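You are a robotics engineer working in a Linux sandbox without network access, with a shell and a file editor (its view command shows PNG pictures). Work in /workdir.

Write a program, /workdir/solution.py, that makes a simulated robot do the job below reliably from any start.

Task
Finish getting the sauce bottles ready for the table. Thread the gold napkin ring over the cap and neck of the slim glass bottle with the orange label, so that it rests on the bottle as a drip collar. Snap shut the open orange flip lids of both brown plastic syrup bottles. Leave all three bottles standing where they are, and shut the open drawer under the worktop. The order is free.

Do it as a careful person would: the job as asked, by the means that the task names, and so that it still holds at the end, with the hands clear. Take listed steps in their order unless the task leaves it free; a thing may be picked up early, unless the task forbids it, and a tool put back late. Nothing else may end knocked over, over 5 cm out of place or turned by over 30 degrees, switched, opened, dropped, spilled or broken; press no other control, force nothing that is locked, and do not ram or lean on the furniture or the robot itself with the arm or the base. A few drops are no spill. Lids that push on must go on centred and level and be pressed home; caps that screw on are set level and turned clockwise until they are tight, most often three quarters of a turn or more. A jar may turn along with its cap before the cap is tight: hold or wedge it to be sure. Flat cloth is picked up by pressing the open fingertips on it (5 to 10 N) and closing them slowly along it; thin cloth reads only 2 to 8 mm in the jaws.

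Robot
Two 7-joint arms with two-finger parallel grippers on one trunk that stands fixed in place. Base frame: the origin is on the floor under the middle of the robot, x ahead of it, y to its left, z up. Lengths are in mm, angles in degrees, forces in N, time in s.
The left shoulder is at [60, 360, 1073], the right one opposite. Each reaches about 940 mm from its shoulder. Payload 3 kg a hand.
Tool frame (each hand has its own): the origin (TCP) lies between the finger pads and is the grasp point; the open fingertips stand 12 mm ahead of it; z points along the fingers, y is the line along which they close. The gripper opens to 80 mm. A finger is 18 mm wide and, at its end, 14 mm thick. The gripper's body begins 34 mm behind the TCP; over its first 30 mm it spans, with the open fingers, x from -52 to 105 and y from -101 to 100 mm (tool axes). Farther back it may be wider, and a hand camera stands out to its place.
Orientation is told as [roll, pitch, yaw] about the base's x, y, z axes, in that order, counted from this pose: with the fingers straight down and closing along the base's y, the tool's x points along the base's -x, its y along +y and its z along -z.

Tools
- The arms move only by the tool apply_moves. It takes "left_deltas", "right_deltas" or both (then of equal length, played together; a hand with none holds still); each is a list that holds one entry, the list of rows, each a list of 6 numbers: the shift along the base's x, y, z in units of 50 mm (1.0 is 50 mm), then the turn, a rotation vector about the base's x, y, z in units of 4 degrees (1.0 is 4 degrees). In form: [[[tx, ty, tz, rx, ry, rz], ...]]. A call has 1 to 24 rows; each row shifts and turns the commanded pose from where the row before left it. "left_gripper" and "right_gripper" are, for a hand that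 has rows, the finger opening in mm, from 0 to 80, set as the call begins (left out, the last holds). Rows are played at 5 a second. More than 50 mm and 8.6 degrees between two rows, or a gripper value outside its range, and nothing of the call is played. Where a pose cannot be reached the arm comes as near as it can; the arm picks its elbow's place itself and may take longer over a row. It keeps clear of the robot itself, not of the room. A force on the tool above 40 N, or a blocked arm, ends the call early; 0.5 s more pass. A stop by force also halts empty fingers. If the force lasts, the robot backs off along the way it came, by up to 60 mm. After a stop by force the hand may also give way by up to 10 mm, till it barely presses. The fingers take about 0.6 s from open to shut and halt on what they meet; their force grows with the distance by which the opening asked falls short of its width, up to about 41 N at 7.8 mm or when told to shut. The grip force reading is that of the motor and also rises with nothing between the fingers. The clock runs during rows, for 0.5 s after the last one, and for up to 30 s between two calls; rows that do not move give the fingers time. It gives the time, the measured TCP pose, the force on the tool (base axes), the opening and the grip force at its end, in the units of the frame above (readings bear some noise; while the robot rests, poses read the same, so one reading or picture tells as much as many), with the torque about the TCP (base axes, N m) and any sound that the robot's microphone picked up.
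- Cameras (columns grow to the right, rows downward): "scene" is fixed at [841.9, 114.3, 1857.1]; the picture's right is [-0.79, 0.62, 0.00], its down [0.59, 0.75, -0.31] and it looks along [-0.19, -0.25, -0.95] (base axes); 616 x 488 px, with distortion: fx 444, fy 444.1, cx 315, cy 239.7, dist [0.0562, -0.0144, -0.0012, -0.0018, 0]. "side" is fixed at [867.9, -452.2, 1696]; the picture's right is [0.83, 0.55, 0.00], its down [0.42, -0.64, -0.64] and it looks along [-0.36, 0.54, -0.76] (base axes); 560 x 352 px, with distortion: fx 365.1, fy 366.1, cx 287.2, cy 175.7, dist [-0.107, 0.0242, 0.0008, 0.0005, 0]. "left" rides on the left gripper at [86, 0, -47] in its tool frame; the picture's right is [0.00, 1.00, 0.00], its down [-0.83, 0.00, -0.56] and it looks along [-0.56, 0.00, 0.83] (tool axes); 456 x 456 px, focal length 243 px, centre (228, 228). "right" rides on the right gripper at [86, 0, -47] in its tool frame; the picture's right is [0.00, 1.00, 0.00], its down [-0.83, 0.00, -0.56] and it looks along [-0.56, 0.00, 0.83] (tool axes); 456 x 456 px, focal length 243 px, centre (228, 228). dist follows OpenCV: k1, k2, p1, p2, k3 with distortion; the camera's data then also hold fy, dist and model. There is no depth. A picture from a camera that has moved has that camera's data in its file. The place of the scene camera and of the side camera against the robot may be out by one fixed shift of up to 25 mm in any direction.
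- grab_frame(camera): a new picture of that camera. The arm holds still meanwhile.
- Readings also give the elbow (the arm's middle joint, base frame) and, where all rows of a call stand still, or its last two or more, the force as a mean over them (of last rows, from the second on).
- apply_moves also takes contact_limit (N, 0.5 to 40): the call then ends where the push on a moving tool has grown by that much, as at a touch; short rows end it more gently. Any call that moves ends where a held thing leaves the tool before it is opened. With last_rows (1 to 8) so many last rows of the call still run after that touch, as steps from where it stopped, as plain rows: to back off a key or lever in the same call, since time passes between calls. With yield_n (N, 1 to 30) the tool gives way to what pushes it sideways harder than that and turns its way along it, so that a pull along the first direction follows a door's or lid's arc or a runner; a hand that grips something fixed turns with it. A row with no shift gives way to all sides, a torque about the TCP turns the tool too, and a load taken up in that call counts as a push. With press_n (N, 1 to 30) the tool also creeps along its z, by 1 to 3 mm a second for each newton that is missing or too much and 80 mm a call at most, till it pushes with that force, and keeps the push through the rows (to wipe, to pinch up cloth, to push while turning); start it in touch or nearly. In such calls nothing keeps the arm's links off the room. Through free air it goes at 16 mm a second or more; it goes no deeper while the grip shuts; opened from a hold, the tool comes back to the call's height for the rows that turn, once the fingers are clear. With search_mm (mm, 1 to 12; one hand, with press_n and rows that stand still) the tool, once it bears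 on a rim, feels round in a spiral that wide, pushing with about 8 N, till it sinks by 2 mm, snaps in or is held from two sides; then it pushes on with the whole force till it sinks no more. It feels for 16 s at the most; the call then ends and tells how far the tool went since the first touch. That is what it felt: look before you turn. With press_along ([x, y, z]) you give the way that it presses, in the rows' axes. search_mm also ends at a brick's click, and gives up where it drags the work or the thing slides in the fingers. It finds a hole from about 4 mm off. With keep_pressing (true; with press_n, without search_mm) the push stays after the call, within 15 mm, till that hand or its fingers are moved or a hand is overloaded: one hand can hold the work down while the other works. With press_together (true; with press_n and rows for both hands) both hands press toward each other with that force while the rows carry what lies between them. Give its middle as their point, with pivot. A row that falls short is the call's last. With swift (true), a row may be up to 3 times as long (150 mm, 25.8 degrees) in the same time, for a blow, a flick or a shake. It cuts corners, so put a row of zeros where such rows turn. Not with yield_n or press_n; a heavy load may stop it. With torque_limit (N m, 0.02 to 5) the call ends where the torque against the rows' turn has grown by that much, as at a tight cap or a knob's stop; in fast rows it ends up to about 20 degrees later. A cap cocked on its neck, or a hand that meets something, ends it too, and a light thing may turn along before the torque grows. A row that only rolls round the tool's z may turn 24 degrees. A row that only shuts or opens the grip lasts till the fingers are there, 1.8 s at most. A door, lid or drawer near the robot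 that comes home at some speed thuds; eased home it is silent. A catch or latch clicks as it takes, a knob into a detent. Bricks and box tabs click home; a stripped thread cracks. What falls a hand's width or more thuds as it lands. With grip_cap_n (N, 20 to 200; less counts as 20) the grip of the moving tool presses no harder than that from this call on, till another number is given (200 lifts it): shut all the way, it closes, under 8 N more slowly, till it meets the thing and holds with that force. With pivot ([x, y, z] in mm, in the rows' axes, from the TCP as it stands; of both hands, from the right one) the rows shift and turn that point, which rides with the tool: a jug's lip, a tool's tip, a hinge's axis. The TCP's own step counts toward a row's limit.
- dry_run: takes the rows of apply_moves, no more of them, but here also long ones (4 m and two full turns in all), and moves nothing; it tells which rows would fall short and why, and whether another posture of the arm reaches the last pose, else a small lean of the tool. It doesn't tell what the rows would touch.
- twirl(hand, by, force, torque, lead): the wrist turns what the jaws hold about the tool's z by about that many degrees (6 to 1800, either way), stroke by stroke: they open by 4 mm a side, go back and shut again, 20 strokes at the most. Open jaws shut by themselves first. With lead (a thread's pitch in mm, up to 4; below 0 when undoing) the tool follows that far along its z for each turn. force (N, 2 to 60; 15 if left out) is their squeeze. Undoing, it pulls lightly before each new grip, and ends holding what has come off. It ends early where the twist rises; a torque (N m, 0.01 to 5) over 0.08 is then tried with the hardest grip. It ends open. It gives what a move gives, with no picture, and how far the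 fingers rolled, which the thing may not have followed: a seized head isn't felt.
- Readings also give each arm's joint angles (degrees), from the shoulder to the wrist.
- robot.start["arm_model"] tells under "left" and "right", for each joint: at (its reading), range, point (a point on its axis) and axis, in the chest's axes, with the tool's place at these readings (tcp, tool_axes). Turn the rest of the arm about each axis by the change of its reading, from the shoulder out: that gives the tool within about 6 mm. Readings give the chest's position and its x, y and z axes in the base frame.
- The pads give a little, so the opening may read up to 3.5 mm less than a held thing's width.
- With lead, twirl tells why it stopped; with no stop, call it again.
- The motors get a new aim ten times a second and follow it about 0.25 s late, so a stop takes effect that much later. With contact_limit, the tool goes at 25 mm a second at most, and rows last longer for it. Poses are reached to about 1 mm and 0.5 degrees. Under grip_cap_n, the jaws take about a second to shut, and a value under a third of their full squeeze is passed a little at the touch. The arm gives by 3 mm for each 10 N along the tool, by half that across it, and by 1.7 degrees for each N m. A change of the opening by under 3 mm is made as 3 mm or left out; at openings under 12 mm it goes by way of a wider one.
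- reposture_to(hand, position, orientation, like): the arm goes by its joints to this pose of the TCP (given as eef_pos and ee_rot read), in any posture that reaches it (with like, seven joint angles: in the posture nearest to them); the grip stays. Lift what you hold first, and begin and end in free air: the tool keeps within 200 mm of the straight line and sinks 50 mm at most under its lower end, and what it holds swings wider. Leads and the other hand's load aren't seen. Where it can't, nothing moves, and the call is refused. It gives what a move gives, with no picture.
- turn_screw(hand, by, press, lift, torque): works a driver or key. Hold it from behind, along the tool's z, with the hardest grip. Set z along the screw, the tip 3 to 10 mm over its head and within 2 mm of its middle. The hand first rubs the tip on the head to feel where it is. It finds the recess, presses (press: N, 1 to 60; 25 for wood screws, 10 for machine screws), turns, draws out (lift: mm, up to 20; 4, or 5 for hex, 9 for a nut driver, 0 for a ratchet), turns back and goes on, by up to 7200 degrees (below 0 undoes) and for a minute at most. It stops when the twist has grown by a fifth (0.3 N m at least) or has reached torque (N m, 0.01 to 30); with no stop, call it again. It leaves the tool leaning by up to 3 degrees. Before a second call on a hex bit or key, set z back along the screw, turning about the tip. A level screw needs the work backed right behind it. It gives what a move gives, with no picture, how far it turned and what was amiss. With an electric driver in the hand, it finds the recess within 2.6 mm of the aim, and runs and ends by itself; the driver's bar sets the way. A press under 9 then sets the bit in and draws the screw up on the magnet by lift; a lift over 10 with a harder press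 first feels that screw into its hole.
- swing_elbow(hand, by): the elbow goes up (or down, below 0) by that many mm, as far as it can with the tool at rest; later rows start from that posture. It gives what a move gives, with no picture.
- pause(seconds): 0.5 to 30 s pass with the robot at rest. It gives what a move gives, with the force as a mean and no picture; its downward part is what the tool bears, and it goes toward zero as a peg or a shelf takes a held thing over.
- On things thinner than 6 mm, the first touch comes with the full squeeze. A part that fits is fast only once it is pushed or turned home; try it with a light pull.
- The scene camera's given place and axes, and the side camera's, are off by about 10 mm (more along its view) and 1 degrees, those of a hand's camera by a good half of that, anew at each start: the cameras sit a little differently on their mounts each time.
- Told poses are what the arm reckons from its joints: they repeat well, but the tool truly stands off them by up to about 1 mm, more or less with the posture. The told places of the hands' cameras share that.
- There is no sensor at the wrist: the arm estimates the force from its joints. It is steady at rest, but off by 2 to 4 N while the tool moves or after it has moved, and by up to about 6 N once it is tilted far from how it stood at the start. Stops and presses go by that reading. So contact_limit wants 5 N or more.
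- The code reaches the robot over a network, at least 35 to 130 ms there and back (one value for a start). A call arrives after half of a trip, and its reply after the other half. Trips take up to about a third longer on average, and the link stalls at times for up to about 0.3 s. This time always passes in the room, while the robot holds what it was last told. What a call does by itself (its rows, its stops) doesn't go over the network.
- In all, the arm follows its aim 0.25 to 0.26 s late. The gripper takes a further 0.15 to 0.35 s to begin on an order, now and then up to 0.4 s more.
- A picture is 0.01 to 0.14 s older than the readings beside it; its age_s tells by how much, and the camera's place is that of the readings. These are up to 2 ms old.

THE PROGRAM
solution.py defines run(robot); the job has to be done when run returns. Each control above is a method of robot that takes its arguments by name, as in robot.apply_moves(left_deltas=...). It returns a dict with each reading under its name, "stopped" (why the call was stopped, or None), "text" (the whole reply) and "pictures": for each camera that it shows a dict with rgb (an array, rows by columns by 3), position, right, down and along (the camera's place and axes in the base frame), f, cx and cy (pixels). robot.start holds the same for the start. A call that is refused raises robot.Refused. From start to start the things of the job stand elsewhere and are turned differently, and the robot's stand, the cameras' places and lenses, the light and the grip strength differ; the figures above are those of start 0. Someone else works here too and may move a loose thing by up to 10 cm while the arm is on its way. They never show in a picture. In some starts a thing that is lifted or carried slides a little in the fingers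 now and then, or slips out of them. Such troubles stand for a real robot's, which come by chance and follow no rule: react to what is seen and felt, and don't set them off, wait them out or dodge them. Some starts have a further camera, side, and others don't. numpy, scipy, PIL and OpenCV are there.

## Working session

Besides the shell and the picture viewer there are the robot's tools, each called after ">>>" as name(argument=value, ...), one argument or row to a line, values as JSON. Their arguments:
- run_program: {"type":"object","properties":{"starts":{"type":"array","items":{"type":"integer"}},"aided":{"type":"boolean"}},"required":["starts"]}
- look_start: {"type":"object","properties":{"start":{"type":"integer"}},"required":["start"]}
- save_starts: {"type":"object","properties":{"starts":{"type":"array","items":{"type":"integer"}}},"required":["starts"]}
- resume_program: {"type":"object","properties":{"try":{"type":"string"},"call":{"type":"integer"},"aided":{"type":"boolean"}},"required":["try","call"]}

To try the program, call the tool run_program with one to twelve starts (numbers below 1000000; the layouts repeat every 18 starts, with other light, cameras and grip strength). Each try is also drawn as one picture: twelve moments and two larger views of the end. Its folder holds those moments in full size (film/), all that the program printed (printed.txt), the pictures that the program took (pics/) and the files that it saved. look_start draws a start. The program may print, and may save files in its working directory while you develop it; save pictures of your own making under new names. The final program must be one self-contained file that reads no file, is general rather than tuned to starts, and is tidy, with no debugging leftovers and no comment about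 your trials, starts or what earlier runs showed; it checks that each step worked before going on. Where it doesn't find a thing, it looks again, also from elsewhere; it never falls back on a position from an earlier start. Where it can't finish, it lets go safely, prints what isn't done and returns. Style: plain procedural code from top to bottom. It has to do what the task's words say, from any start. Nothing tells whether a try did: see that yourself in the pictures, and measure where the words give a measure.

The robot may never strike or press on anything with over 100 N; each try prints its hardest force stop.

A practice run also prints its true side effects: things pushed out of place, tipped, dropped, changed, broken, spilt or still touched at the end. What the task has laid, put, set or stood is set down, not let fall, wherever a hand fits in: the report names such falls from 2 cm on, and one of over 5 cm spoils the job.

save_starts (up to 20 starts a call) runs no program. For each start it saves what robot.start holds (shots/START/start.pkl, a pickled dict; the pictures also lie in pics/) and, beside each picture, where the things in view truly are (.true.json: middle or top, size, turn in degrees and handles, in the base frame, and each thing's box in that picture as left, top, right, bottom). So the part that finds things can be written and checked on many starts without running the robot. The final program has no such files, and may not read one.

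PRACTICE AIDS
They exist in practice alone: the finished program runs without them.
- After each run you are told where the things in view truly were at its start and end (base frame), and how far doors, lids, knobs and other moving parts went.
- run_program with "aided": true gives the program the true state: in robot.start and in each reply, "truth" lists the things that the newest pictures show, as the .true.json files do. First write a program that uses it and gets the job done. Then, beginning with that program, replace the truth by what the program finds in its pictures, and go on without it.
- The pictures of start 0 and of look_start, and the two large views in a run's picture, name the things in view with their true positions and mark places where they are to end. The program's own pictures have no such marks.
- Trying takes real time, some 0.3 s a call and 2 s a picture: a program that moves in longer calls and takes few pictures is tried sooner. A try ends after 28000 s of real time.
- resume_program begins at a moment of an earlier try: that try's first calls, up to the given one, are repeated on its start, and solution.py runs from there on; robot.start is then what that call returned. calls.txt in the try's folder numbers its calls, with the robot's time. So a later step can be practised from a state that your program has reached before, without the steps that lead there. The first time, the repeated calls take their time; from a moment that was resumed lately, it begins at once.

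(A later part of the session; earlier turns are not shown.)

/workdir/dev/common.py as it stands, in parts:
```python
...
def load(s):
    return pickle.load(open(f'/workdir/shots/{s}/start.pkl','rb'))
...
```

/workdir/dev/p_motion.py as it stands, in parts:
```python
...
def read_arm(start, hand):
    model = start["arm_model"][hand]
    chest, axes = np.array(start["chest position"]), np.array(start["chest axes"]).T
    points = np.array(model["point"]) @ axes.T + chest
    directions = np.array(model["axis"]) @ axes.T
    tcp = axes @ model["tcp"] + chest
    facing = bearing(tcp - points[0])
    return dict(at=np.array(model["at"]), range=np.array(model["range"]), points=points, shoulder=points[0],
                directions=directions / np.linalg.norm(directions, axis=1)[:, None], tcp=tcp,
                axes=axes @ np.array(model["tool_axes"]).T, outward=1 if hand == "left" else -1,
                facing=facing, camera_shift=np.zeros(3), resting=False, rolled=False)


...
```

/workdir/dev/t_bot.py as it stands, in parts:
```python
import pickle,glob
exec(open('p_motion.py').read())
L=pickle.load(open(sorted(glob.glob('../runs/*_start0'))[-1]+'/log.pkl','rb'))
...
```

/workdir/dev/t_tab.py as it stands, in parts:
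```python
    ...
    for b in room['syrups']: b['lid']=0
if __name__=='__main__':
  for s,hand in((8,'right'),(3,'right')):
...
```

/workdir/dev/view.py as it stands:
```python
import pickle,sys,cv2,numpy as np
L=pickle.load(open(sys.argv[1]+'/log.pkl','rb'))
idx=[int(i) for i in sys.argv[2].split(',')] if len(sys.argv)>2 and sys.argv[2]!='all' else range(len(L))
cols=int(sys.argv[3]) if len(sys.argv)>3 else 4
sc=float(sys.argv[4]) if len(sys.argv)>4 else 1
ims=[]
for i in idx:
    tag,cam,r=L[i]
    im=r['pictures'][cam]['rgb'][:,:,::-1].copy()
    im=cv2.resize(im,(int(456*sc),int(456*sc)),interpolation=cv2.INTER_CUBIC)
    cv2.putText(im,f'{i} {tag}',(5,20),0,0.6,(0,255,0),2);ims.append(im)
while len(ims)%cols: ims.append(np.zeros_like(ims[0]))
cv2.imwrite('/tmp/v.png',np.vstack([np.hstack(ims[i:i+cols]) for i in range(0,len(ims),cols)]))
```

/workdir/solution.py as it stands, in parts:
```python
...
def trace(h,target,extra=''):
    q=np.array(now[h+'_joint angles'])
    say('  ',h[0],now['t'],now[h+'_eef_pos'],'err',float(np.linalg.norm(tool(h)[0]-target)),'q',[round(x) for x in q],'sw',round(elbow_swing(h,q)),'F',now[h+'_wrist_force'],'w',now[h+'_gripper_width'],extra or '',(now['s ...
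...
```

>>> run_program(
  starts=[0,1,4,7,9,10,12,14,15,16,17],
  aided=true,
)

```text
start 0: the program ran to its end; ended at 130 s after 91 calls; force stops 0; side effects: none; picture: runs/014_start0/film.png
truly, at the start (base frame, mm): napkin ring middle [751.0, 254.0, 924.0], turned 160.0 degrees; tangy sauce bottle middle [708.0, 27.0, 1001.0], turned 57.0 degrees; top end drawer middle [703.0, -258.0, 796.0], slid to 140.0 (shut 0.0, open 420.0); maple flavour bottle flip lid middle [820.0, 156.0, 1094.0], turned to 110.0 degrees (shut 0.0, open 150.0); second maple flavour bottle flip lid middle [830.0, -224.0, 1094.0], turned to 110.0 degrees (shut 0.0, open 150.0); lid middle [708.0, 27.0, 1087.0], turned 57.0 degrees; maple flavour bottle middle [820.0, 185.0, 993.0], turned 180.0 degrees
truly, at the end (base frame, mm): napkin ring middle [708.0, 27.0, 1032.0], turned 142.0 degrees; tangy sauce bottle middle [708.0, 27.0, 1001.0], turned 57.0 degrees; top end drawer middle [843.0, -258.0, 796.0], slid to 0.0 (shut 0.0, open 420.0); maple flavour bottle flip lid middle [820.0, 185.0, 1081.0], turned to 0.0 degrees (shut 0.0, open 150.0); second maple flavour bottle flip lid middle [830.0, -195.0, 1081.0], turned to -0.0 degrees (shut 0.0, open 150.0)
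truly, parts that move: top end drawer slides from 0 (shut) to 420 (open) mm: 140 at the start, -0 to 140 on the way, 0 at the end; maple flavour bottle flip lid turns from 0 (shut) to 150 (open) degrees: 110 at the start, 0 to 110 on the way, 0 at the end; second maple flavour bottle flip lid turns from 0 (shut) to 150 (open) degrees: 110 at the start, -0 to 110 on the way, -0 at the end; hob plus key slides from 0 (shut) to 2 (open) mm: -0 at the start, -0 to -0 on the way, -0 at the end; hob minus key slides from 0 (shut) to 2 (open) mm: -0 at the start, -0 to -0 on the way, -0 at the end; second end drawer slides from 0 (shut) to 420 (open) mm: 0 at the start, 0 to 0 on the way, 0 at the end; blender speed dial turns from 0 (shut) to 120 (open) degrees: 0 at the start, 0 to 0 on the way, 0 at the end; third end drawer slides from 0 (shut) to 420 (open) mm: 0 at the start, 0 to 0 on the way, 0 at the end

start 1: the program ran to its end; ended at 143 s after 91 calls; force stops 0; side effects: none; picture: runs/014_start1/film.png
truly, at the start (base frame, mm): napkin ring middle [786.0, 5.0, 924.0], turned -146.0 degrees; tangy sauce bottle middle [878.0, 69.0, 1001.0], turned 10.0 degrees; top end drawer middle [703.0, -258.0, 796.0], slid to 140.0 (shut 0.0, open 420.0); maple flavour bottle flip lid middle [820.0, 156.0, 1094.0], turned to 110.0 degrees (shut 0.0, open 150.0); second maple flavour bottle flip lid middle [830.0, -224.0, 1094.0], turned to 110.0 degrees (shut 0.0, open 150.0); maple flavour bottle middle [830.0, -195.0, 993.0], turned 180.0 degrees; blender speed dial middle [953.0, -370.0, 985.0], turned to 0.0 degrees (shut 0.0, open 120.0)
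truly, at the end (base frame, mm): napkin ring middle [878.0, 69.0, 1032.0], turned -141.0 degrees; tangy sauce bottle middle [878.0, 69.0, 1002.0], turned 10.0 degrees; top end drawer middle [843.0, -258.0, 796.0], slid to 0.0 (shut 0.0, open 420.0); maple flavour bottle flip lid middle [820.0, 185.0, 1081.0], turned to 0.0 degrees (shut 0.0, open 150.0); second maple flavour bottle flip lid middle [830.0, -195.0, 1081.0], turned to -0.0 degrees (shut 0.0, open 150.0)
truly, parts that move: top end drawer slides from 0 (shut) to 420 (open) mm: 140 at the start, -0 to 140 on the way, 0 at the end; maple flavour bottle flip lid turns from 0 (shut) to 150 (open) degrees: 110 at the start, 0 to 110 on the way, 0 at the end; second maple flavour bottle flip lid turns from 0 (shut) to 150 (open) degrees: 110 at the start, -0 to 110 on the way, -0 at the end; blender speed dial turns from 0 (shut) to 120 (open) degrees: 0 at the start, 0 to 0 on the way, 0 at the end; third end drawer slides from 0 (shut) to 420 (open) mm: 0 at the start, 0 to 0 on the way, 0 at the end; second end drawer slides from 0 (shut) to 420 (open) mm: 0 at the start, 0 to 0 on the way, 0 at the end; hob plus key slides from 0 (shut) to 2 (open) mm: -0 at the start, -0 to -0 on the way, -0 at the end; hob minus key slides from 0 (shut) to 2 (open) mm: -0 at the start, -0 to -0 on the way, -0 at the end

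start 4: the program ran to its end; ended at 143 s after 103 calls; force stops 0; side effects: none; picture: runs/014_start4/film.png
truly, at the start (base frame, mm): napkin ring middle [693.0, -118.0, 924.0], turned 82.0 degrees; tangy sauce bottle middle [774.0, 218.0, 1001.0], turned -102.0 degrees; top end drawer middle [703.0, -307.0, 796.0], slid to 140.0 (shut 0.0, open 420.0); maple flavour bottle flip lid middle [820.0, 106.0, 1094.0], turned to 110.0 degrees (shut 0.0, open 150.0); second maple flavour bottle flip lid middle [830.0, -274.0, 1094.0], turned to 110.0 degrees (shut 0.0, open 150.0); lid middle [774.0, 218.0, 1087.0], turned -102.0 degrees
truly, at the end (base frame, mm): napkin ring middle [774.0, 219.0, 1032.0], turned 99.0 degrees; tangy sauce bottle middle [774.0, 218.0, 1001.0], turned -102.0 degrees; top end drawer middle [843.0, -307.0, 796.0], slid to -0.0 (shut 0.0, open 420.0); maple flavour bottle flip lid middle [820.0, 135.0, 1081.0], turned to 0.0 degrees (shut 0.0, open 150.0); second maple flavour bottle flip lid middle [830.0, -245.0, 1081.0], turned to -0.0 degrees (shut 0.0, open 150.0)
truly, parts that move: top end drawer slides from 0 (shut) to 420 (open) mm: 140 at the start, -0 to 140 on the way, -0 at the end; maple flavour bottle flip lid turns from 0 (shut) to 150 (open) degrees: 110 at the start, 0 to 110 on the way, 0 at the end; second maple flavour bottle flip lid turns from 0 (shut) to 150 (open) degrees: 110 at the start, -0 to 110 on the way, -0 at the end; third end drawer slides from 0 (shut) to 420 (open) mm: 0 at the start, 0 to 0 on the way, 0 at the end; second end drawer slides from 0 (shut) to 420 (open) mm: 0 at the start, 0 to 0 on the way, 0 at the end; blender speed dial turns from 0 (shut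) to 120 (open) degrees: 0 at the start, 0 to 0 on the way, 0 at the end; hob plus key slides from 0 (shut) to 2 (open) mm: -0 at the start, -0 to -0 on the way, -0 at the end; hob minus key slides from 0 (shut) to 2 (open) mm: -0 at the start, -0 to -0 on the way, -0 at the end

start 7: the program ran to its end; ended at 142 s after 94 calls; force stops 0; side effects: none; picture: runs/014_start7/film.png
truly, at the start (base frame, mm): napkin ring middle [713.0, -76.0, 924.0], turned -156.0 degrees; tangy sauce bottle middle [912.0, 97.0, 1001.0], turned 82.0 degrees; top end drawer middle [703.0, -258.0, 796.0], slid to 140.0 (shut 0.0, open 420.0); maple flavour bottle flip lid middle [820.0, 156.0, 1094.0], turned to 110.0 degrees (shut 0.0, open 150.0); second maple flavour bottle flip lid middle [830.0, -224.0, 1094.0], turned to 110.0 degrees (shut 0.0, open 150.0); maple flavour bottle middle [820.0, 185.0, 993.0], turned 180.0 degrees; lid middle [912.0, 97.0, 1087.0], turned 82.0 degrees; maple flavour bottle middle [830.0, -195.0, 993.0], turned 180.0 degrees
truly, at the end (base frame, mm): napkin ring middle [912.0, 97.0, 1032.0], turned -129.0 degrees; tangy sauce bottle middle [912.0, 97.0, 1001.0], turned 82.0 degrees; top end drawer middle [843.0, -258.0, 796.0], slid to -0.0 (shut 0.0, open 420.0); maple flavour bottle flip lid middle [820.0, 185.0, 1081.0], turned to -0.0 degrees (shut 0.0, open 150.0); second maple flavour bottle flip lid middle [830.0, -195.0, 1081.0], turned to -0.0 degrees (shut 0.0, open 150.0)
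truly, parts that move: top end drawer slides from 0 (shut) to 420 (open) mm: 140 at the start, -0 to 140 on the way, -0 at the end; maple flavour bottle flip lid turns from 0 (shut) to 150 (open) degrees: 110 at the start, -0 to 110 on the way, -0 at the end; second maple flavour bottle flip lid turns from 0 (shut) to 150 (open) degrees: 110 at the start, -0 to 110 on the way, -0 at the end; hob plus key slides from 0 (shut) to 2 (open) mm: -0 at the start, -0 to -0 on the way, -0 at the end; third end drawer slides from 0 (shut) to 420 (open) mm: 0 at the start, 0 to 0 on the way, 0 at the end; second end drawer slides from 0 (shut) to 420 (open) mm: 0 at the start, 0 to 0 on the way, 0 at the end; blender speed dial turns from 0 (shut) to 120 (open) degrees: 0 at the start, 0 to 0 on the way, 0 at the end; hob minus key slides from 0 (shut) to 2 (open) mm: -0 at the start, -0 to -0 on the way, -0 at the end

start 9: the program ran to its end; ended at 135 s after 92 calls; force stops 0; side effects: none; picture: runs/014_start9/film.png
truly, at the start (base frame, mm): napkin ring middle [750.0, -30.0, 924.0], turned 170.0 degrees; tangy sauce bottle middle [874.0, -80.0, 1001.0], turned -122.0 degrees; top end drawer middle [753.0, -307.0, 796.0], slid to 140.0 (shut 0.0, open 420.0); maple flavour bottle flip lid middle [870.0, 106.0, 1094.0], turned to 110.0 degrees (shut 0.0, open 150.0); second maple flavour bottle flip lid middle [880.0, -274.0, 1094.0], turned to 110.0 degrees (shut 0.0, open 150.0); lid middle [874.0, -80.0, 1087.0], turned -122.0 degrees
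truly, at the end (base frame, mm): napkin ring middle [874.0, -80.0, 1032.0], turned 161.0 degrees; tangy sauce bottle middle [874.0, -80.0, 1001.0], turned -122.0 degrees; top end drawer middle [893.0, -307.0, 796.0], slid to -0.0 (shut 0.0, open 420.0); maple flavour bottle flip lid middle [870.0, 135.0, 1081.0], turned to 0.0 degrees (shut 0.0, open 150.0); second maple flavour bottle flip lid middle [880.0, -245.0, 1081.0], turned to -0.0 degrees (shut 0.0, open 150.0)
truly, parts that move: top end drawer slides from 0 (shut) to 420 (open) mm: 140 at the start, -0 to 140 on the way, -0 at the end; maple flavour bottle flip lid turns from 0 (shut) to 150 (open) degrees: 110 at the start, 0 to 110 on the way, 0 at the end; second maple flavour bottle flip lid turns from 0 (shut) to 150 (open) degrees: 110 at the start, -0 to 110 on the way, -0 at the end; third end drawer slides from 0 (shut) to 420 (open) mm: 0 at the start, 0 to 0 on the way, 0 at the end; blender speed dial turns from 0 (shut) to 120 (open) degrees: 0 at the start, 0 to 0 on the way, 0 at the end; hob plus key slides from 0 (shut) to 2 (open) mm: -0 at the start, -0 to -0 on the way, -0 at the end; hob minus key slides from 0 (shut) to 2 (open) mm: -0 at the start, -0 to -0 on the way, -0 at the end

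start 10: the program ran to its end; ended at 147 s after 97 calls; force stops 0; side effects: none; picture: runs/014_start10/film.png
truly, at the start (base frame, mm): napkin ring middle [710.0, 261.0, 924.0], turned -47.0 degrees; tangy sauce bottle middle [860.0, 50.0, 1001.0], turned 174.0 degrees; top end drawer middle [703.0, -258.0, 796.0], slid to 140.0 (shut 0.0, open 420.0); maple flavour bottle flip lid middle [820.0, 156.0, 1094.0], turned to 110.0 degrees (shut 0.0, open 150.0); second maple flavour bottle flip lid middle [830.0, -224.0, 1094.0], turned to 110.0 degrees (shut 0.0, open 150.0); maple flavour bottle middle [820.0, 185.0, 993.0], turned 180.0 degrees
truly, at the end (base frame, mm): napkin ring middle [860.0, 50.0, 1032.0], turned -64.0 degrees; tangy sauce bottle middle [860.0, 50.0, 1001.0], turned 174.0 degrees; top end drawer middle [843.0, -258.0, 796.0], slid to 0.0 (shut 0.0, open 420.0); maple flavour bottle flip lid middle [820.0, 185.0, 1081.0], turned to -0.0 degrees (shut 0.0, open 150.0); second maple flavour bottle flip lid middle [830.0, -195.0, 1081.0], turned to -0.0 degrees (shut 0.0, open 150.0)
truly, parts that move: top end drawer slides from 0 (shut) to 420 (open) mm: 140 at the start, -0 to 140 on the way, 0 at the end; maple flavour bottle flip lid turns from 0 (shut) to 150 (open) degrees: 110 at the start, -0 to 110 on the way, -0 at the end; second maple flavour bottle flip lid turns from 0 (shut) to 150 (open) degrees: 110 at the start, -0 to 110 on the way, -0 at the end; hob plus key slides from 0 (shut) to 2 (open) mm: -0 at the start, -0 to -0 on the way, -0 at the end; hob minus key slides from 0 (shut) to 2 (open) mm: -0 at the start, -0 to -0 on the way, -0 at the end; third end drawer slides from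 0 (shut) to 420 (open) mm: 0 at the start, 0 to 0 on the way, 0 at the end; second end drawer slides from 0 (shut) to 420 (open) mm: 0 at the start, 0 to 0 on the way, 0 at the end; blender speed dial turns from 0 (shut) to 120 (open) degrees: 0 at the start, 0 to 0 on the way, 0 at the end

start 12: the program ran to its end; ended at 146 s after 97 calls; force stops 0; side effects: none; picture: runs/014_start12/film.png
truly, at the start (base frame, mm): napkin ring middle [753.0, 132.0, 924.0], turned -66.0 degrees; tangy sauce bottle middle [816.0, -3.0, 1001.0], turned -60.0 degrees; top end drawer middle [753.0, -208.0, 796.0], slid to 140.0 (shut 0.0, open 420.0); maple flavour bottle flip lid middle [870.0, 206.0, 1094.0], turned to 110.0 degrees (shut 0.0, open 150.0); second maple flavour bottle flip lid middle [880.0, -174.0, 1094.0], turned to 110.0 degrees (shut 0.0, open 150.0); lid middle [816.0, -3.0, 1087.0], turned -60.0 degrees
truly, at the end (base frame, mm): napkin ring middle [816.0, -3.0, 1032.0], turned -91.0 degrees; tangy sauce bottle middle [816.0, -3.0, 1001.0], turned -60.0 degrees; top end drawer middle [893.0, -208.0, 796.0], slid to 0.0 (shut 0.0, open 420.0); maple flavour bottle flip lid middle [870.0, 235.0, 1081.0], turned to 0.0 degrees (shut 0.0, open 150.0); second maple flavour bottle flip lid middle [880.0, -145.0, 1081.0], turned to -0.0 degrees (shut 0.0, open 150.0)
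truly, parts that move: top end drawer slides from 0 (shut) to 420 (open) mm: 140 at the start, -0 to 140 on the way, 0 at the end; maple flavour bottle flip lid turns from 0 (shut) to 150 (open) degrees: 110 at the start, 0 to 110 on the way, 0 at the end; second maple flavour bottle flip lid turns from 0 (shut) to 150 (open) degrees: 110 at the start, 0 to 110 on the way, -0 at the end; third end drawer slides from 0 (shut) to 420 (open) mm: 0 at the start, 0 to 0 on the way, 0 at the end; blender speed dial turns from 0 (shut) to 120 (open) degrees: 0 at the start, 0 to 0 on the way, 0 at the end; hob plus key slides from 0 (shut) to 2 (open) mm: -0 at the start, -0 to -0 on the way, -0 at the end; hob minus key slides from 0 (shut) to 2 (open) mm: -0 at the start, -0 to -0 on the way, -0 at the end; right pan cupboard door turns from 0 (shut) to 100 (open) degrees: 0 at the start, 0 to 0 on the way, 0 at the end

start 14: the program ran to its end; ended at 136 s after 95 calls; force stops 0; side effects: none; picture: runs/014_start14/film.png
truly, at the start (base frame, mm): napkin ring middle [666.0, -225.0, 924.0], turned -174.0 degrees; tangy sauce bottle middle [700.0, 65.0, 1001.0], turned -157.0 degrees; top end drawer middle [703.0, -257.0, 796.0], slid to 140.0 (shut 0.0, open 420.0); maple flavour bottle flip lid middle [820.0, 156.0, 1094.0], turned to 110.0 degrees (shut 0.0, open 150.0); second maple flavour bottle flip lid middle [830.0, -224.0, 1094.0], turned to 110.0 degrees (shut 0.0, open 150.0); lid middle [700.0, 65.0, 1087.0], turned -157.0 degrees
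truly, at the end (base frame, mm): napkin ring middle [700.0, 65.0, 1032.0], turned -154.0 degrees; tangy sauce bottle middle [700.0, 65.0, 1001.0], turned -157.0 degrees; top end drawer middle [843.0, -257.0, 796.0], slid to 0.0 (shut 0.0, open 420.0); maple flavour bottle flip lid middle [820.0, 185.0, 1081.0], turned to -0.0 degrees (shut 0.0, open 150.0); second maple flavour bottle flip lid middle [830.0, -195.0, 1081.0], turned to -0.0 degrees (shut 0.0, open 150.0)
truly, parts that move: top end drawer slides from 0 (shut) to 420 (open) mm: 140 at the start, -0 to 140 on the way, 0 at the end; maple flavour bottle flip lid turns from 0 (shut) to 150 (open) degrees: 110 at the start, -0 to 110 on the way, -0 at the end; second maple flavour bottle flip lid turns from 0 (shut) to 150 (open) degrees: 110 at the start, -0 to 110 on the way, -0 at the end; third end drawer slides from 0 (shut) to 420 (open) mm: 0 at the start, 0 to 0 on the way, 0 at the end; second end drawer slides from 0 (shut) to 420 (open) mm: 0 at the start, 0 to 0 on the way, 0 at the end; blender speed dial turns from 0 (shut) to 120 (open) degrees: 0 at the start, 0 to 0 on the way, 0 at the end; hob plus key slides from 0 (shut) to 2 (open) mm: -0 at the start, -0 to -0 on the way, -0 at the end

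start 15: the program ran to its end; ended at 143 s after 94 calls; force stops 0; side effects: none; picture: runs/014_start15/film.png
truly, at the start (base frame, mm): napkin ring middle [682.0, 292.0, 924.0], turned 79.0 degrees; tangy sauce bottle middle [747.0, 119.0, 1001.0], turned 75.0 degrees; top end drawer middle [703.0, -158.0, 796.0], slid to 140.0 (shut 0.0, open 420.0); maple flavour bottle flip lid middle [820.0, 256.0, 1094.0], turned to 110.0 degrees (shut 0.0, open 150.0); second maple flavour bottle flip lid middle [830.0, -124.0, 1094.0], turned to 110.0 degrees (shut 0.0, open 150.0); lid middle [747.0, 119.0, 1087.0], turned 75.0 degrees; maple flavour bottle middle [830.0, -95.0, 993.0], turned 180.0 degrees; maple flavour bottle middle [820.0, 285.0, 993.0], turned 180.0 degrees
truly, at the end (base frame, mm): napkin ring middle [747.0, 119.0, 1032.0], turned 67.0 degrees; tangy sauce bottle middle [747.0, 119.0, 1001.0], turned 75.0 degrees; top end drawer middle [843.0, -158.0, 796.0], slid to 0.0 (shut 0.0, open 420.0); maple flavour bottle flip lid middle [820.0, 285.0, 1081.0], turned to -0.0 degrees (shut 0.0, open 150.0); second maple flavour bottle flip lid middle [830.0, -95.0, 1081.0], turned to -0.0 degrees (shut 0.0, open 150.0)
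truly, parts that move: top end drawer slides from 0 (shut) to 420 (open) mm: 140 at the start, -0 to 140 on the way, 0 at the end; maple flavour bottle flip lid turns from 0 (shut) to 150 (open) degrees: 110 at the start, -0 to 110 on the way, -0 at the end; second maple flavour bottle flip lid turns from 0 (shut) to 150 (open) degrees: 110 at the start, -0 to 110 on the way, -0 at the end; hob plus key slides from 0 (shut) to 2 (open) mm: -0 at the start, -0 to -0 on the way, -0 at the end; hob minus key slides from 0 (shut) to 2 (open) mm: -0 at the start, -0 to -0 on the way, -0 at the end; third end drawer slides from 0 (shut) to 420 (open) mm: 0 at the start, 0 to 0 on the way, 0 at the end; blender speed dial turns from 0 (shut) to 120 (open) degrees: 0 at the start, 0 to 0 on the way, 0 at the end; right pan cupboard door turns from 0 (shut) to 100 (open) degrees: 0 at the start, 0 to 0 on the way, 0 at the end

start 16: the program ran to its end; ended at 150 s after 106 calls; force stops 0; side effects: none; picture: runs/014_start16/film.png
truly, at the start (base frame, mm): napkin ring middle [729.0, 120.0, 924.0], turned 37.0 degrees; tangy sauce bottle middle [871.0, -27.0, 1001.0], turned 83.0 degrees; top end drawer middle [703.0, -258.0, 796.0], slid to 140.0 (shut 0.0, open 420.0); maple flavour bottle flip lid middle [820.0, 156.0, 1094.0], turned to 110.0 degrees (shut 0.0, open 150.0); second maple flavour bottle flip lid middle [830.0, -224.0, 1094.0], turned to 110.0 degrees (shut 0.0, open 150.0); maple flavour bottle middle [830.0, -195.0, 993.0], turned 180.0 degrees; lid middle [871.0, -27.0, 1087.0], turned 83.0 degrees; maple flavour bottle middle [820.0, 185.0, 993.0], turned 180.0 degrees; blender lid middle [1065.0, -370.0, 1339.0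], turned -90.0 degrees; blender speed dial middle [953.0, -370.0, 985.0], turned to 0.0 degrees (shut 0.0, open 120.0)
truly, at the end (base frame, mm): napkin ring middle [871.0, -27.0, 1032.0], turned 18.0 degrees; tangy sauce bottle middle [871.0, -27.0, 1001.0], turned 83.0 degrees; top end drawer middle [843.0, -258.0, 796.0], slid to -0.0 (shut 0.0, open 420.0); maple flavour bottle flip lid middle [820.0, 185.0, 1081.0], turned to 0.0 degrees (shut 0.0, open 150.0); second maple flavour bottle flip lid middle [830.0, -195.0, 1081.0], turned to -0.0 degrees (shut 0.0, open 150.0)
truly, parts that move: top end drawer slides from 0 (shut) to 420 (open) mm: 140 at the start, -0 to 140 on the way, -0 at the end; maple flavour bottle flip lid turns from 0 (shut) to 150 (open) degrees: 110 at the start, 0 to 110 on the way, 0 at the end; second maple flavour bottle flip lid turns from 0 (shut) to 150 (open) degrees: 110 at the start, -0 to 110 on the way, -0 at the end; blender speed dial turns from 0 (shut) to 120 (open) degrees: 0 at the start, 0 to 0 on the way, 0 at the end; hob plus key slides from 0 (shut) to 2 (open) mm: -0 at the start, -0 to -0 on the way, -0 at the end; hob minus key slides from 0 (shut) to 2 (open) mm: -0 at the start, -0 to -0 on the way, -0 at the end; second end drawer slides from 0 (shut) to 420 (open) mm: 0 at the start, 0 to 0 on the way, 0 at the end; third end drawer slides from 0 (shut) to 420 (open) mm: 0 at the start, 0 to 0 on the way, 0 at the end

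start 17: the program ran to its end; ended at 133 s after 95 calls; force stops 0; side effects: none; picture: runs/014_start17/film.png
truly, at the start (base frame, mm): napkin ring middle [684.0, 13.0, 924.0], turned -10.0 degrees; tangy sauce bottle middle [686.0, -83.0, 1001.0], turned 70.0 degrees; top end drawer middle [703.0, -258.0, 796.0], slid to 140.0 (shut 0.0, open 420.0); maple flavour bottle flip lid middle [820.0, 156.0, 1094.0], turned to 110.0 degrees (shut 0.0, open 150.0); second maple flavour bottle flip lid middle [830.0, -224.0, 1094.0], turned to 110.0 degrees (shut 0.0, open 150.0); lid middle [686.0, -83.0, 1087.0], turned 70.0 degrees; maple flavour bottle middle [820.0, 185.0, 993.0], turned 180.0 degrees; maple flavour bottle middle [830.0, -195.0, 993.0], turned 180.0 degrees
truly, at the end (base frame, mm): napkin ring middle [686.0, -83.0, 1032.0], turned -16.0 degrees; tangy sauce bottle middle [686.0, -83.0, 1001.0], turned 70.0 degrees; top end drawer middle [843.0, -258.0, 796.0], slid to -0.0 (shut 0.0, open 420.0); maple flavour bottle flip lid middle [820.0, 185.0, 1081.0], turned to -0.0 degrees (shut 0.0, open 150.0); second maple flavour bottle flip lid middle [830.0, -195.0, 1081.0], turned to -0.0 degrees (shut 0.0, open 150.0)
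truly, parts that move: top end drawer slides from 0 (shut) to 420 (open) mm: 140 at the start, -0 to 140 on the way, -0 at the end; maple flavour bottle flip lid turns from 0 (shut) to 150 (open) degrees: 110 at the start, -0 to 110 on the way, -0 at the end; second maple flavour bottle flip lid turns from 0 (shut) to 150 (open) degrees: 110 at the start, -0 to 110 on the way, -0 at the end; second end drawer slides from 0 (shut) to 420 (open) mm: 0 at the start, 0 to 0 on the way, 0 at the end; third end drawer slides from 0 (shut) to 420 (open) mm: 0 at the start, 0 to 0 on the way, 0 at the end; blender speed dial turns from 0 (shut) to 120 (open) degrees: 0 at the start, 0 to 0 on the way, 0 at the end; hob plus key slides from 0 (shut) to 2 (open) mm: -0 at the start, -0 to -0 on the way, -0 at the end; hob minus key slides from 0 (shut) to 2 (open) mm: -0 at the start, -0 to -0 on the way, -0 at the end
```

```bash
cd /workdir; cp solution.py dev/aided_ok.py; python3 - <<'EOF'
import glob,re
for d in sorted(glob.glob('runs/01[34]_*')):
    t=open(d+'/trace.txt').read()
    pr=re.findall(r'pressed (\d+) (\w+) \[.*?, .*?, (.*?)\]',t)
    held=re.findall(r'> held \[(.*?)\] (\d+)',t)
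    rings=[]
    for r in re.findall(r'> ring \[(.*?)\]',t):
        if r not in rings: rings.append(r)
    sw=[int(x) for x in re.findall(r' sw (-?\d+)',t)]
    print(d[5:],[(a,c) for a,b,c in pr],'tilt',[h[1] for h in held],'nring',len(rings),'sw',min(sw),max(sw),'way',re.findall(r'way \[(.*?)\]',t)[:1] and [int(x)-900 for x in re.findall(r'way \[(.*?)\]',t)[0].split(',')][::2], 'stops',t.count('stopped in'))
EOF
python3 dev/view.py runs/014_start16 all 7 0.52
```

```text
013_start11 [('15', '15.3'), ('15', '14.3')] tilt ['1', '1', '1', '1', '1', '0', '1'] nring 2 sw -81 21 way [] stops 1
013_start13 [('15', '9.6'), ('18', '14.2')] tilt ['1', '1', '1', '1', '0', '0', '1'] nring 2 sw -34 57 way [] stops 1
013_start2 [('12', '6.4'), ('12', '6.3')] tilt ['0', '0', '0', '0', '171'] nring 2 sw -211 33 way [] stops 2
013_start3 [('24', '21.1'), ('27', '24.6')] tilt ['0', '0', '0', '0', '5', '4', '4'] nring 2 sw -30 225 way [] stops 2
013_start5 [('15', '11.6'), ('15', '12.9')] tilt ['0', '0', '0', '0', '3', '3', '3'] nring 2 sw -78 50 way [] stops 1
013_start6 [('18', '17.1'), ('30', '28.3')] tilt ['0', '0', '0', '0', '0', '0', '0'] nring 2 sw -39 82 way [] stops 1
013_start8 [('21', '17.8'), ('18', '9.5')] tilt ['0', '0', '0', '0', '3', '3', '3'] nring 2 sw -27 196 way [] stops 2
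014_start0 [('21', '15.8'), ('12', '6.7')] tilt ['0', '0', '0', '0', '0'] nring 2 sw -22 43 way [50, 50, 50, 50, 50, 50, 130, 230, 238, 238] stops 1
014_start1 [('15', '8.8'), ('12', '5.7')] tilt ['0', '1', '3', '3', '3'] nring 2 sw -22 34 way [50, 50, 230, 238, 238] stops 1
014_start10 [('24', '20.6'), ('21', '20.6')] tilt ['0', '0', '0', '1', '0'] nring 2 sw -29 45 way [51, 51, 51, 151, 171, 211, 211, 211, 231, 239, 239] stops 1
014_start12 [('27', '22.2'), ('24', '21.1')] tilt ['0', '0', '0', '0', '0'] nring 2 sw -18 36 way [51, 51, 51, 131, 231, 239, 239] stops 2
014_start14 [('21', '14.2'), ('24', '25.2')] tilt ['0', '0', '0', '0', '0'] nring 2 sw -27 39 way [51, 51, 51, 51, 51, 131, 211, 211, 211, 231, 238, 238, 238] stops 1
014_start15 [('15', '7.1'), ('18', '11.4')] tilt ['0', '0', '0', '0', '0'] nring 2 sw -7 50 way [51, 51, 211, 211, 211, 231, 239, 239, 239] stops 1
014_start16 [('24', '17.8'), ('15', '8.0')] tilt ['0', '0', '0', '0', '0'] nring 4 sw -29 44 way [50, 50, 50, 150, 230, 238, 238] stops 1
014_start17 [('27', '23.9'), ('18', '13.2')] tilt ['0', '0', '0', '0', '0'] nring 2 sw -23 37 way [50, 50, 130, 230, 238, 238] stops 1
014_start4 [('24', '22.5'), ('15', '12.4')] tilt ['0', '0', '0', '0', '0'] nring 4 sw -37 104 way [50, 50, 50, 50, 50, 50, 50, 150, 230, 238, 238] stops 1
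014_start7 [('21', '22.0'), ('21', '17.4')] tilt ['0', '1', '0', '0', '0'] nring 2 sw -25 44 way [52, 52, 52, 52, 52, 192, 192, 192, 232, 240] stops 1
014_start9 [('21', '15.1'), ('12', '8.7')] tilt ['0', '1', '0', '0', '0'] nring 2 sw -43 15 way [51, 51, 51, 131, 231, 239] stops 1
```

View /tmp/v.png

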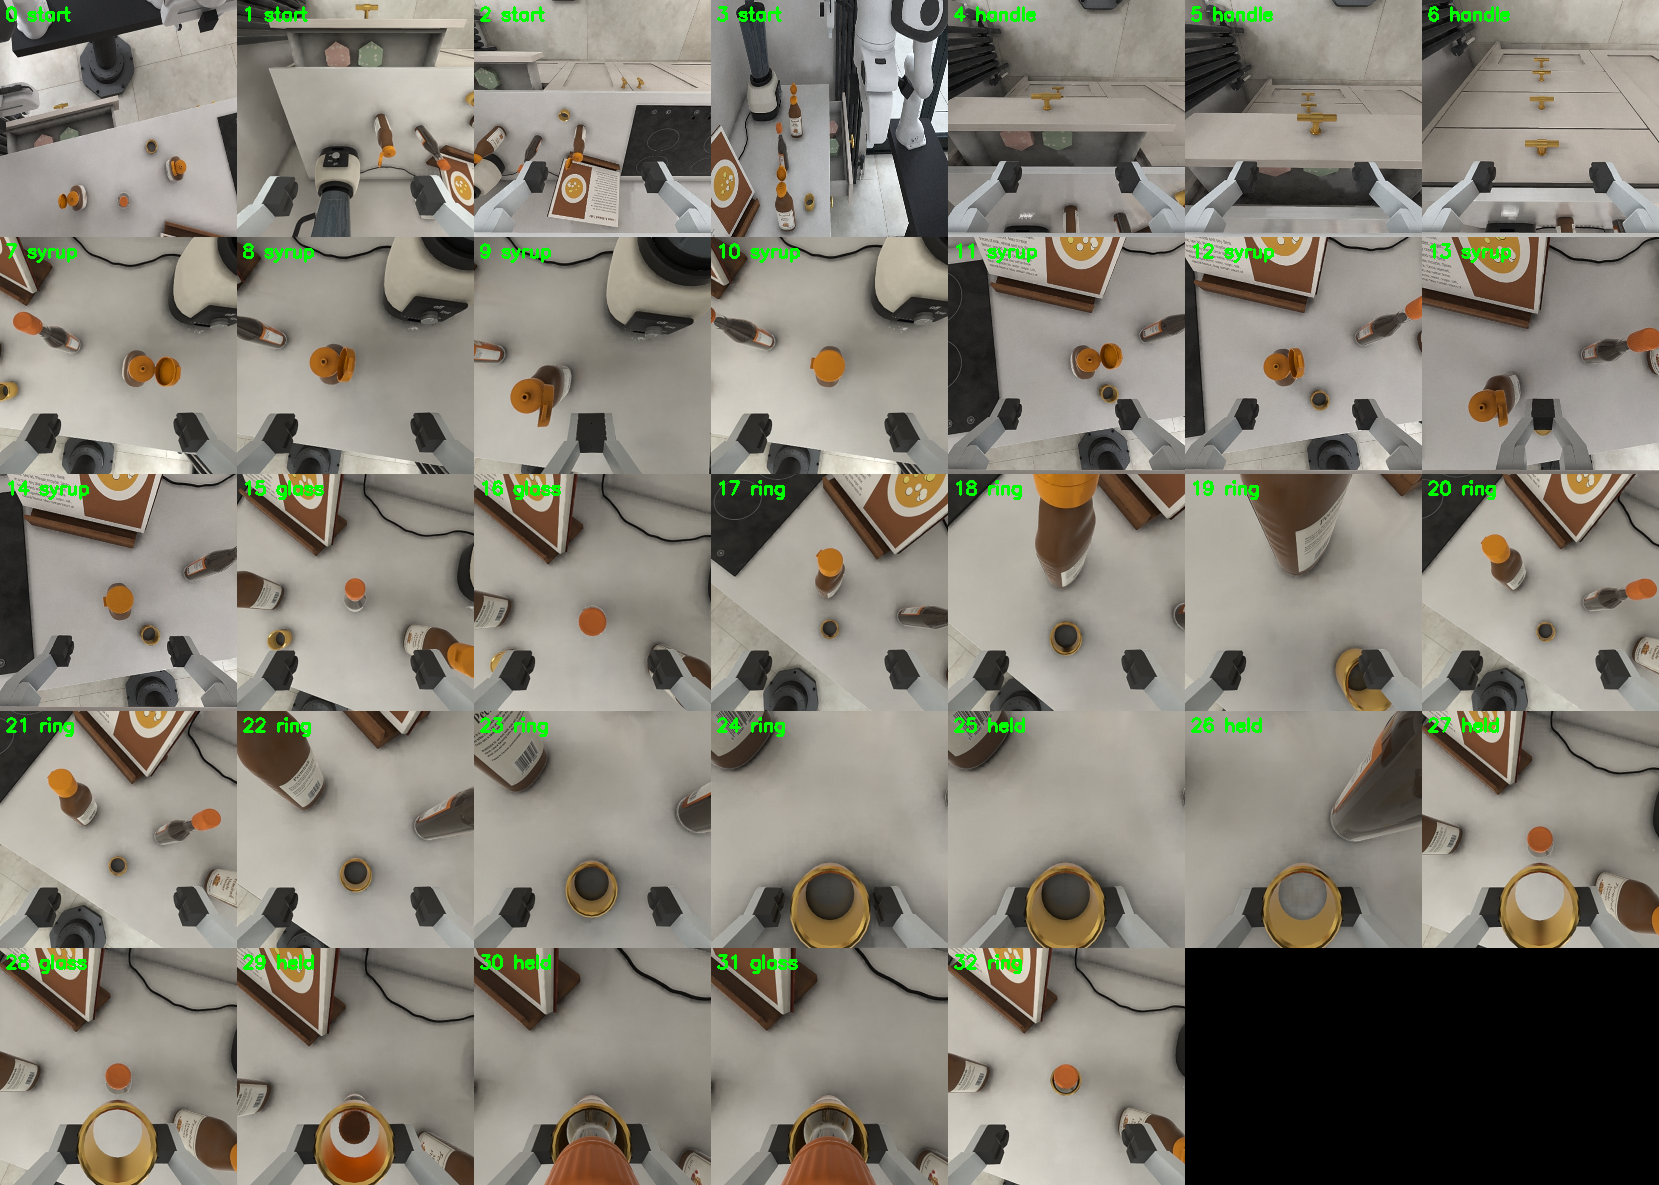

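```bash
cd /workdir/dev; cat > data.py <<'EOF'
import pickle,glob,numpy as np,cv2
def runs(pat='01[34]_*'):
    for d in sorted(glob.glob('/workdir/runs/'+pat)):
        yield d.split('/')[-1],pickle.load(open(d+'/log.pkl','rb'))
def named(T,n): return [t for t in T if t['name']==n]
EOF
cat > t_col.py <<'EOF'
from data import *
exec(open('p_motion.py').read())
def proj(p,P):
    d=P-np.array(p['position']);z=d@p['along'];return np.c_[p['cx']+p['f']*(d@p['right'])/z,p['cy']+p['f']*(d@p['down'])/z]
def feats(rgb):
    im=rgb.astype(np.float32);s=im.reshape(-1,3)[::7];s=s[(s.min(1)>70)&(s.max(1)<245)]
    wb=np.median(s/s.mean(1,keepdims=True),0);ref=np.median(s.mean(1))
    im=cv2.GaussianBlur(im,(0,0),0.8)/wb.astype(np.float32)
    hsv=cv2.cvtColor(im,cv2.COLOR_RGB2HSV);hsv[...,0]=(hsv[...,0]+180)%360-180
    return hsv,wb,ref
if __name__=='__main__':
  import matplotlib;matplotlib.use('Agg');import matplotlib.pyplot as plt
  fig,ax=plt.subplots(3,6,figsize=(18,9))
  for a,(name,L) in zip(ax.ravel(),runs()):
    H=[]
    for tag,cam,r in L:
        if tag in('syrup','glass','ring'):
            hsv,wb,ref=feats(r['pictures'][cam]['rgb']);H.append(hsv.reshape(-1,3))
    H=np.vstack(H);H=H[H[:,2]>35]
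    a.hist2d(H[:,0],H[:,1],bins=(np.arange(0,70,.5),np.arange(0.1,1.01,.01)),norm=matplotlib.colors.LogNorm(3,3000));a.set_title(name+str(wb.round(2))+' %d'%ref,fontsize=9);a.grid()
  plt.tight_layout();plt.savefig('/tmp/v.png',dpi=85)
EOF
python3 t_col.py 2>&1 | tail -2
```

```text
    ^^^^^^^^^^^^^^^^^
ModuleNotFoundError: No module named 'matplotlib'
```

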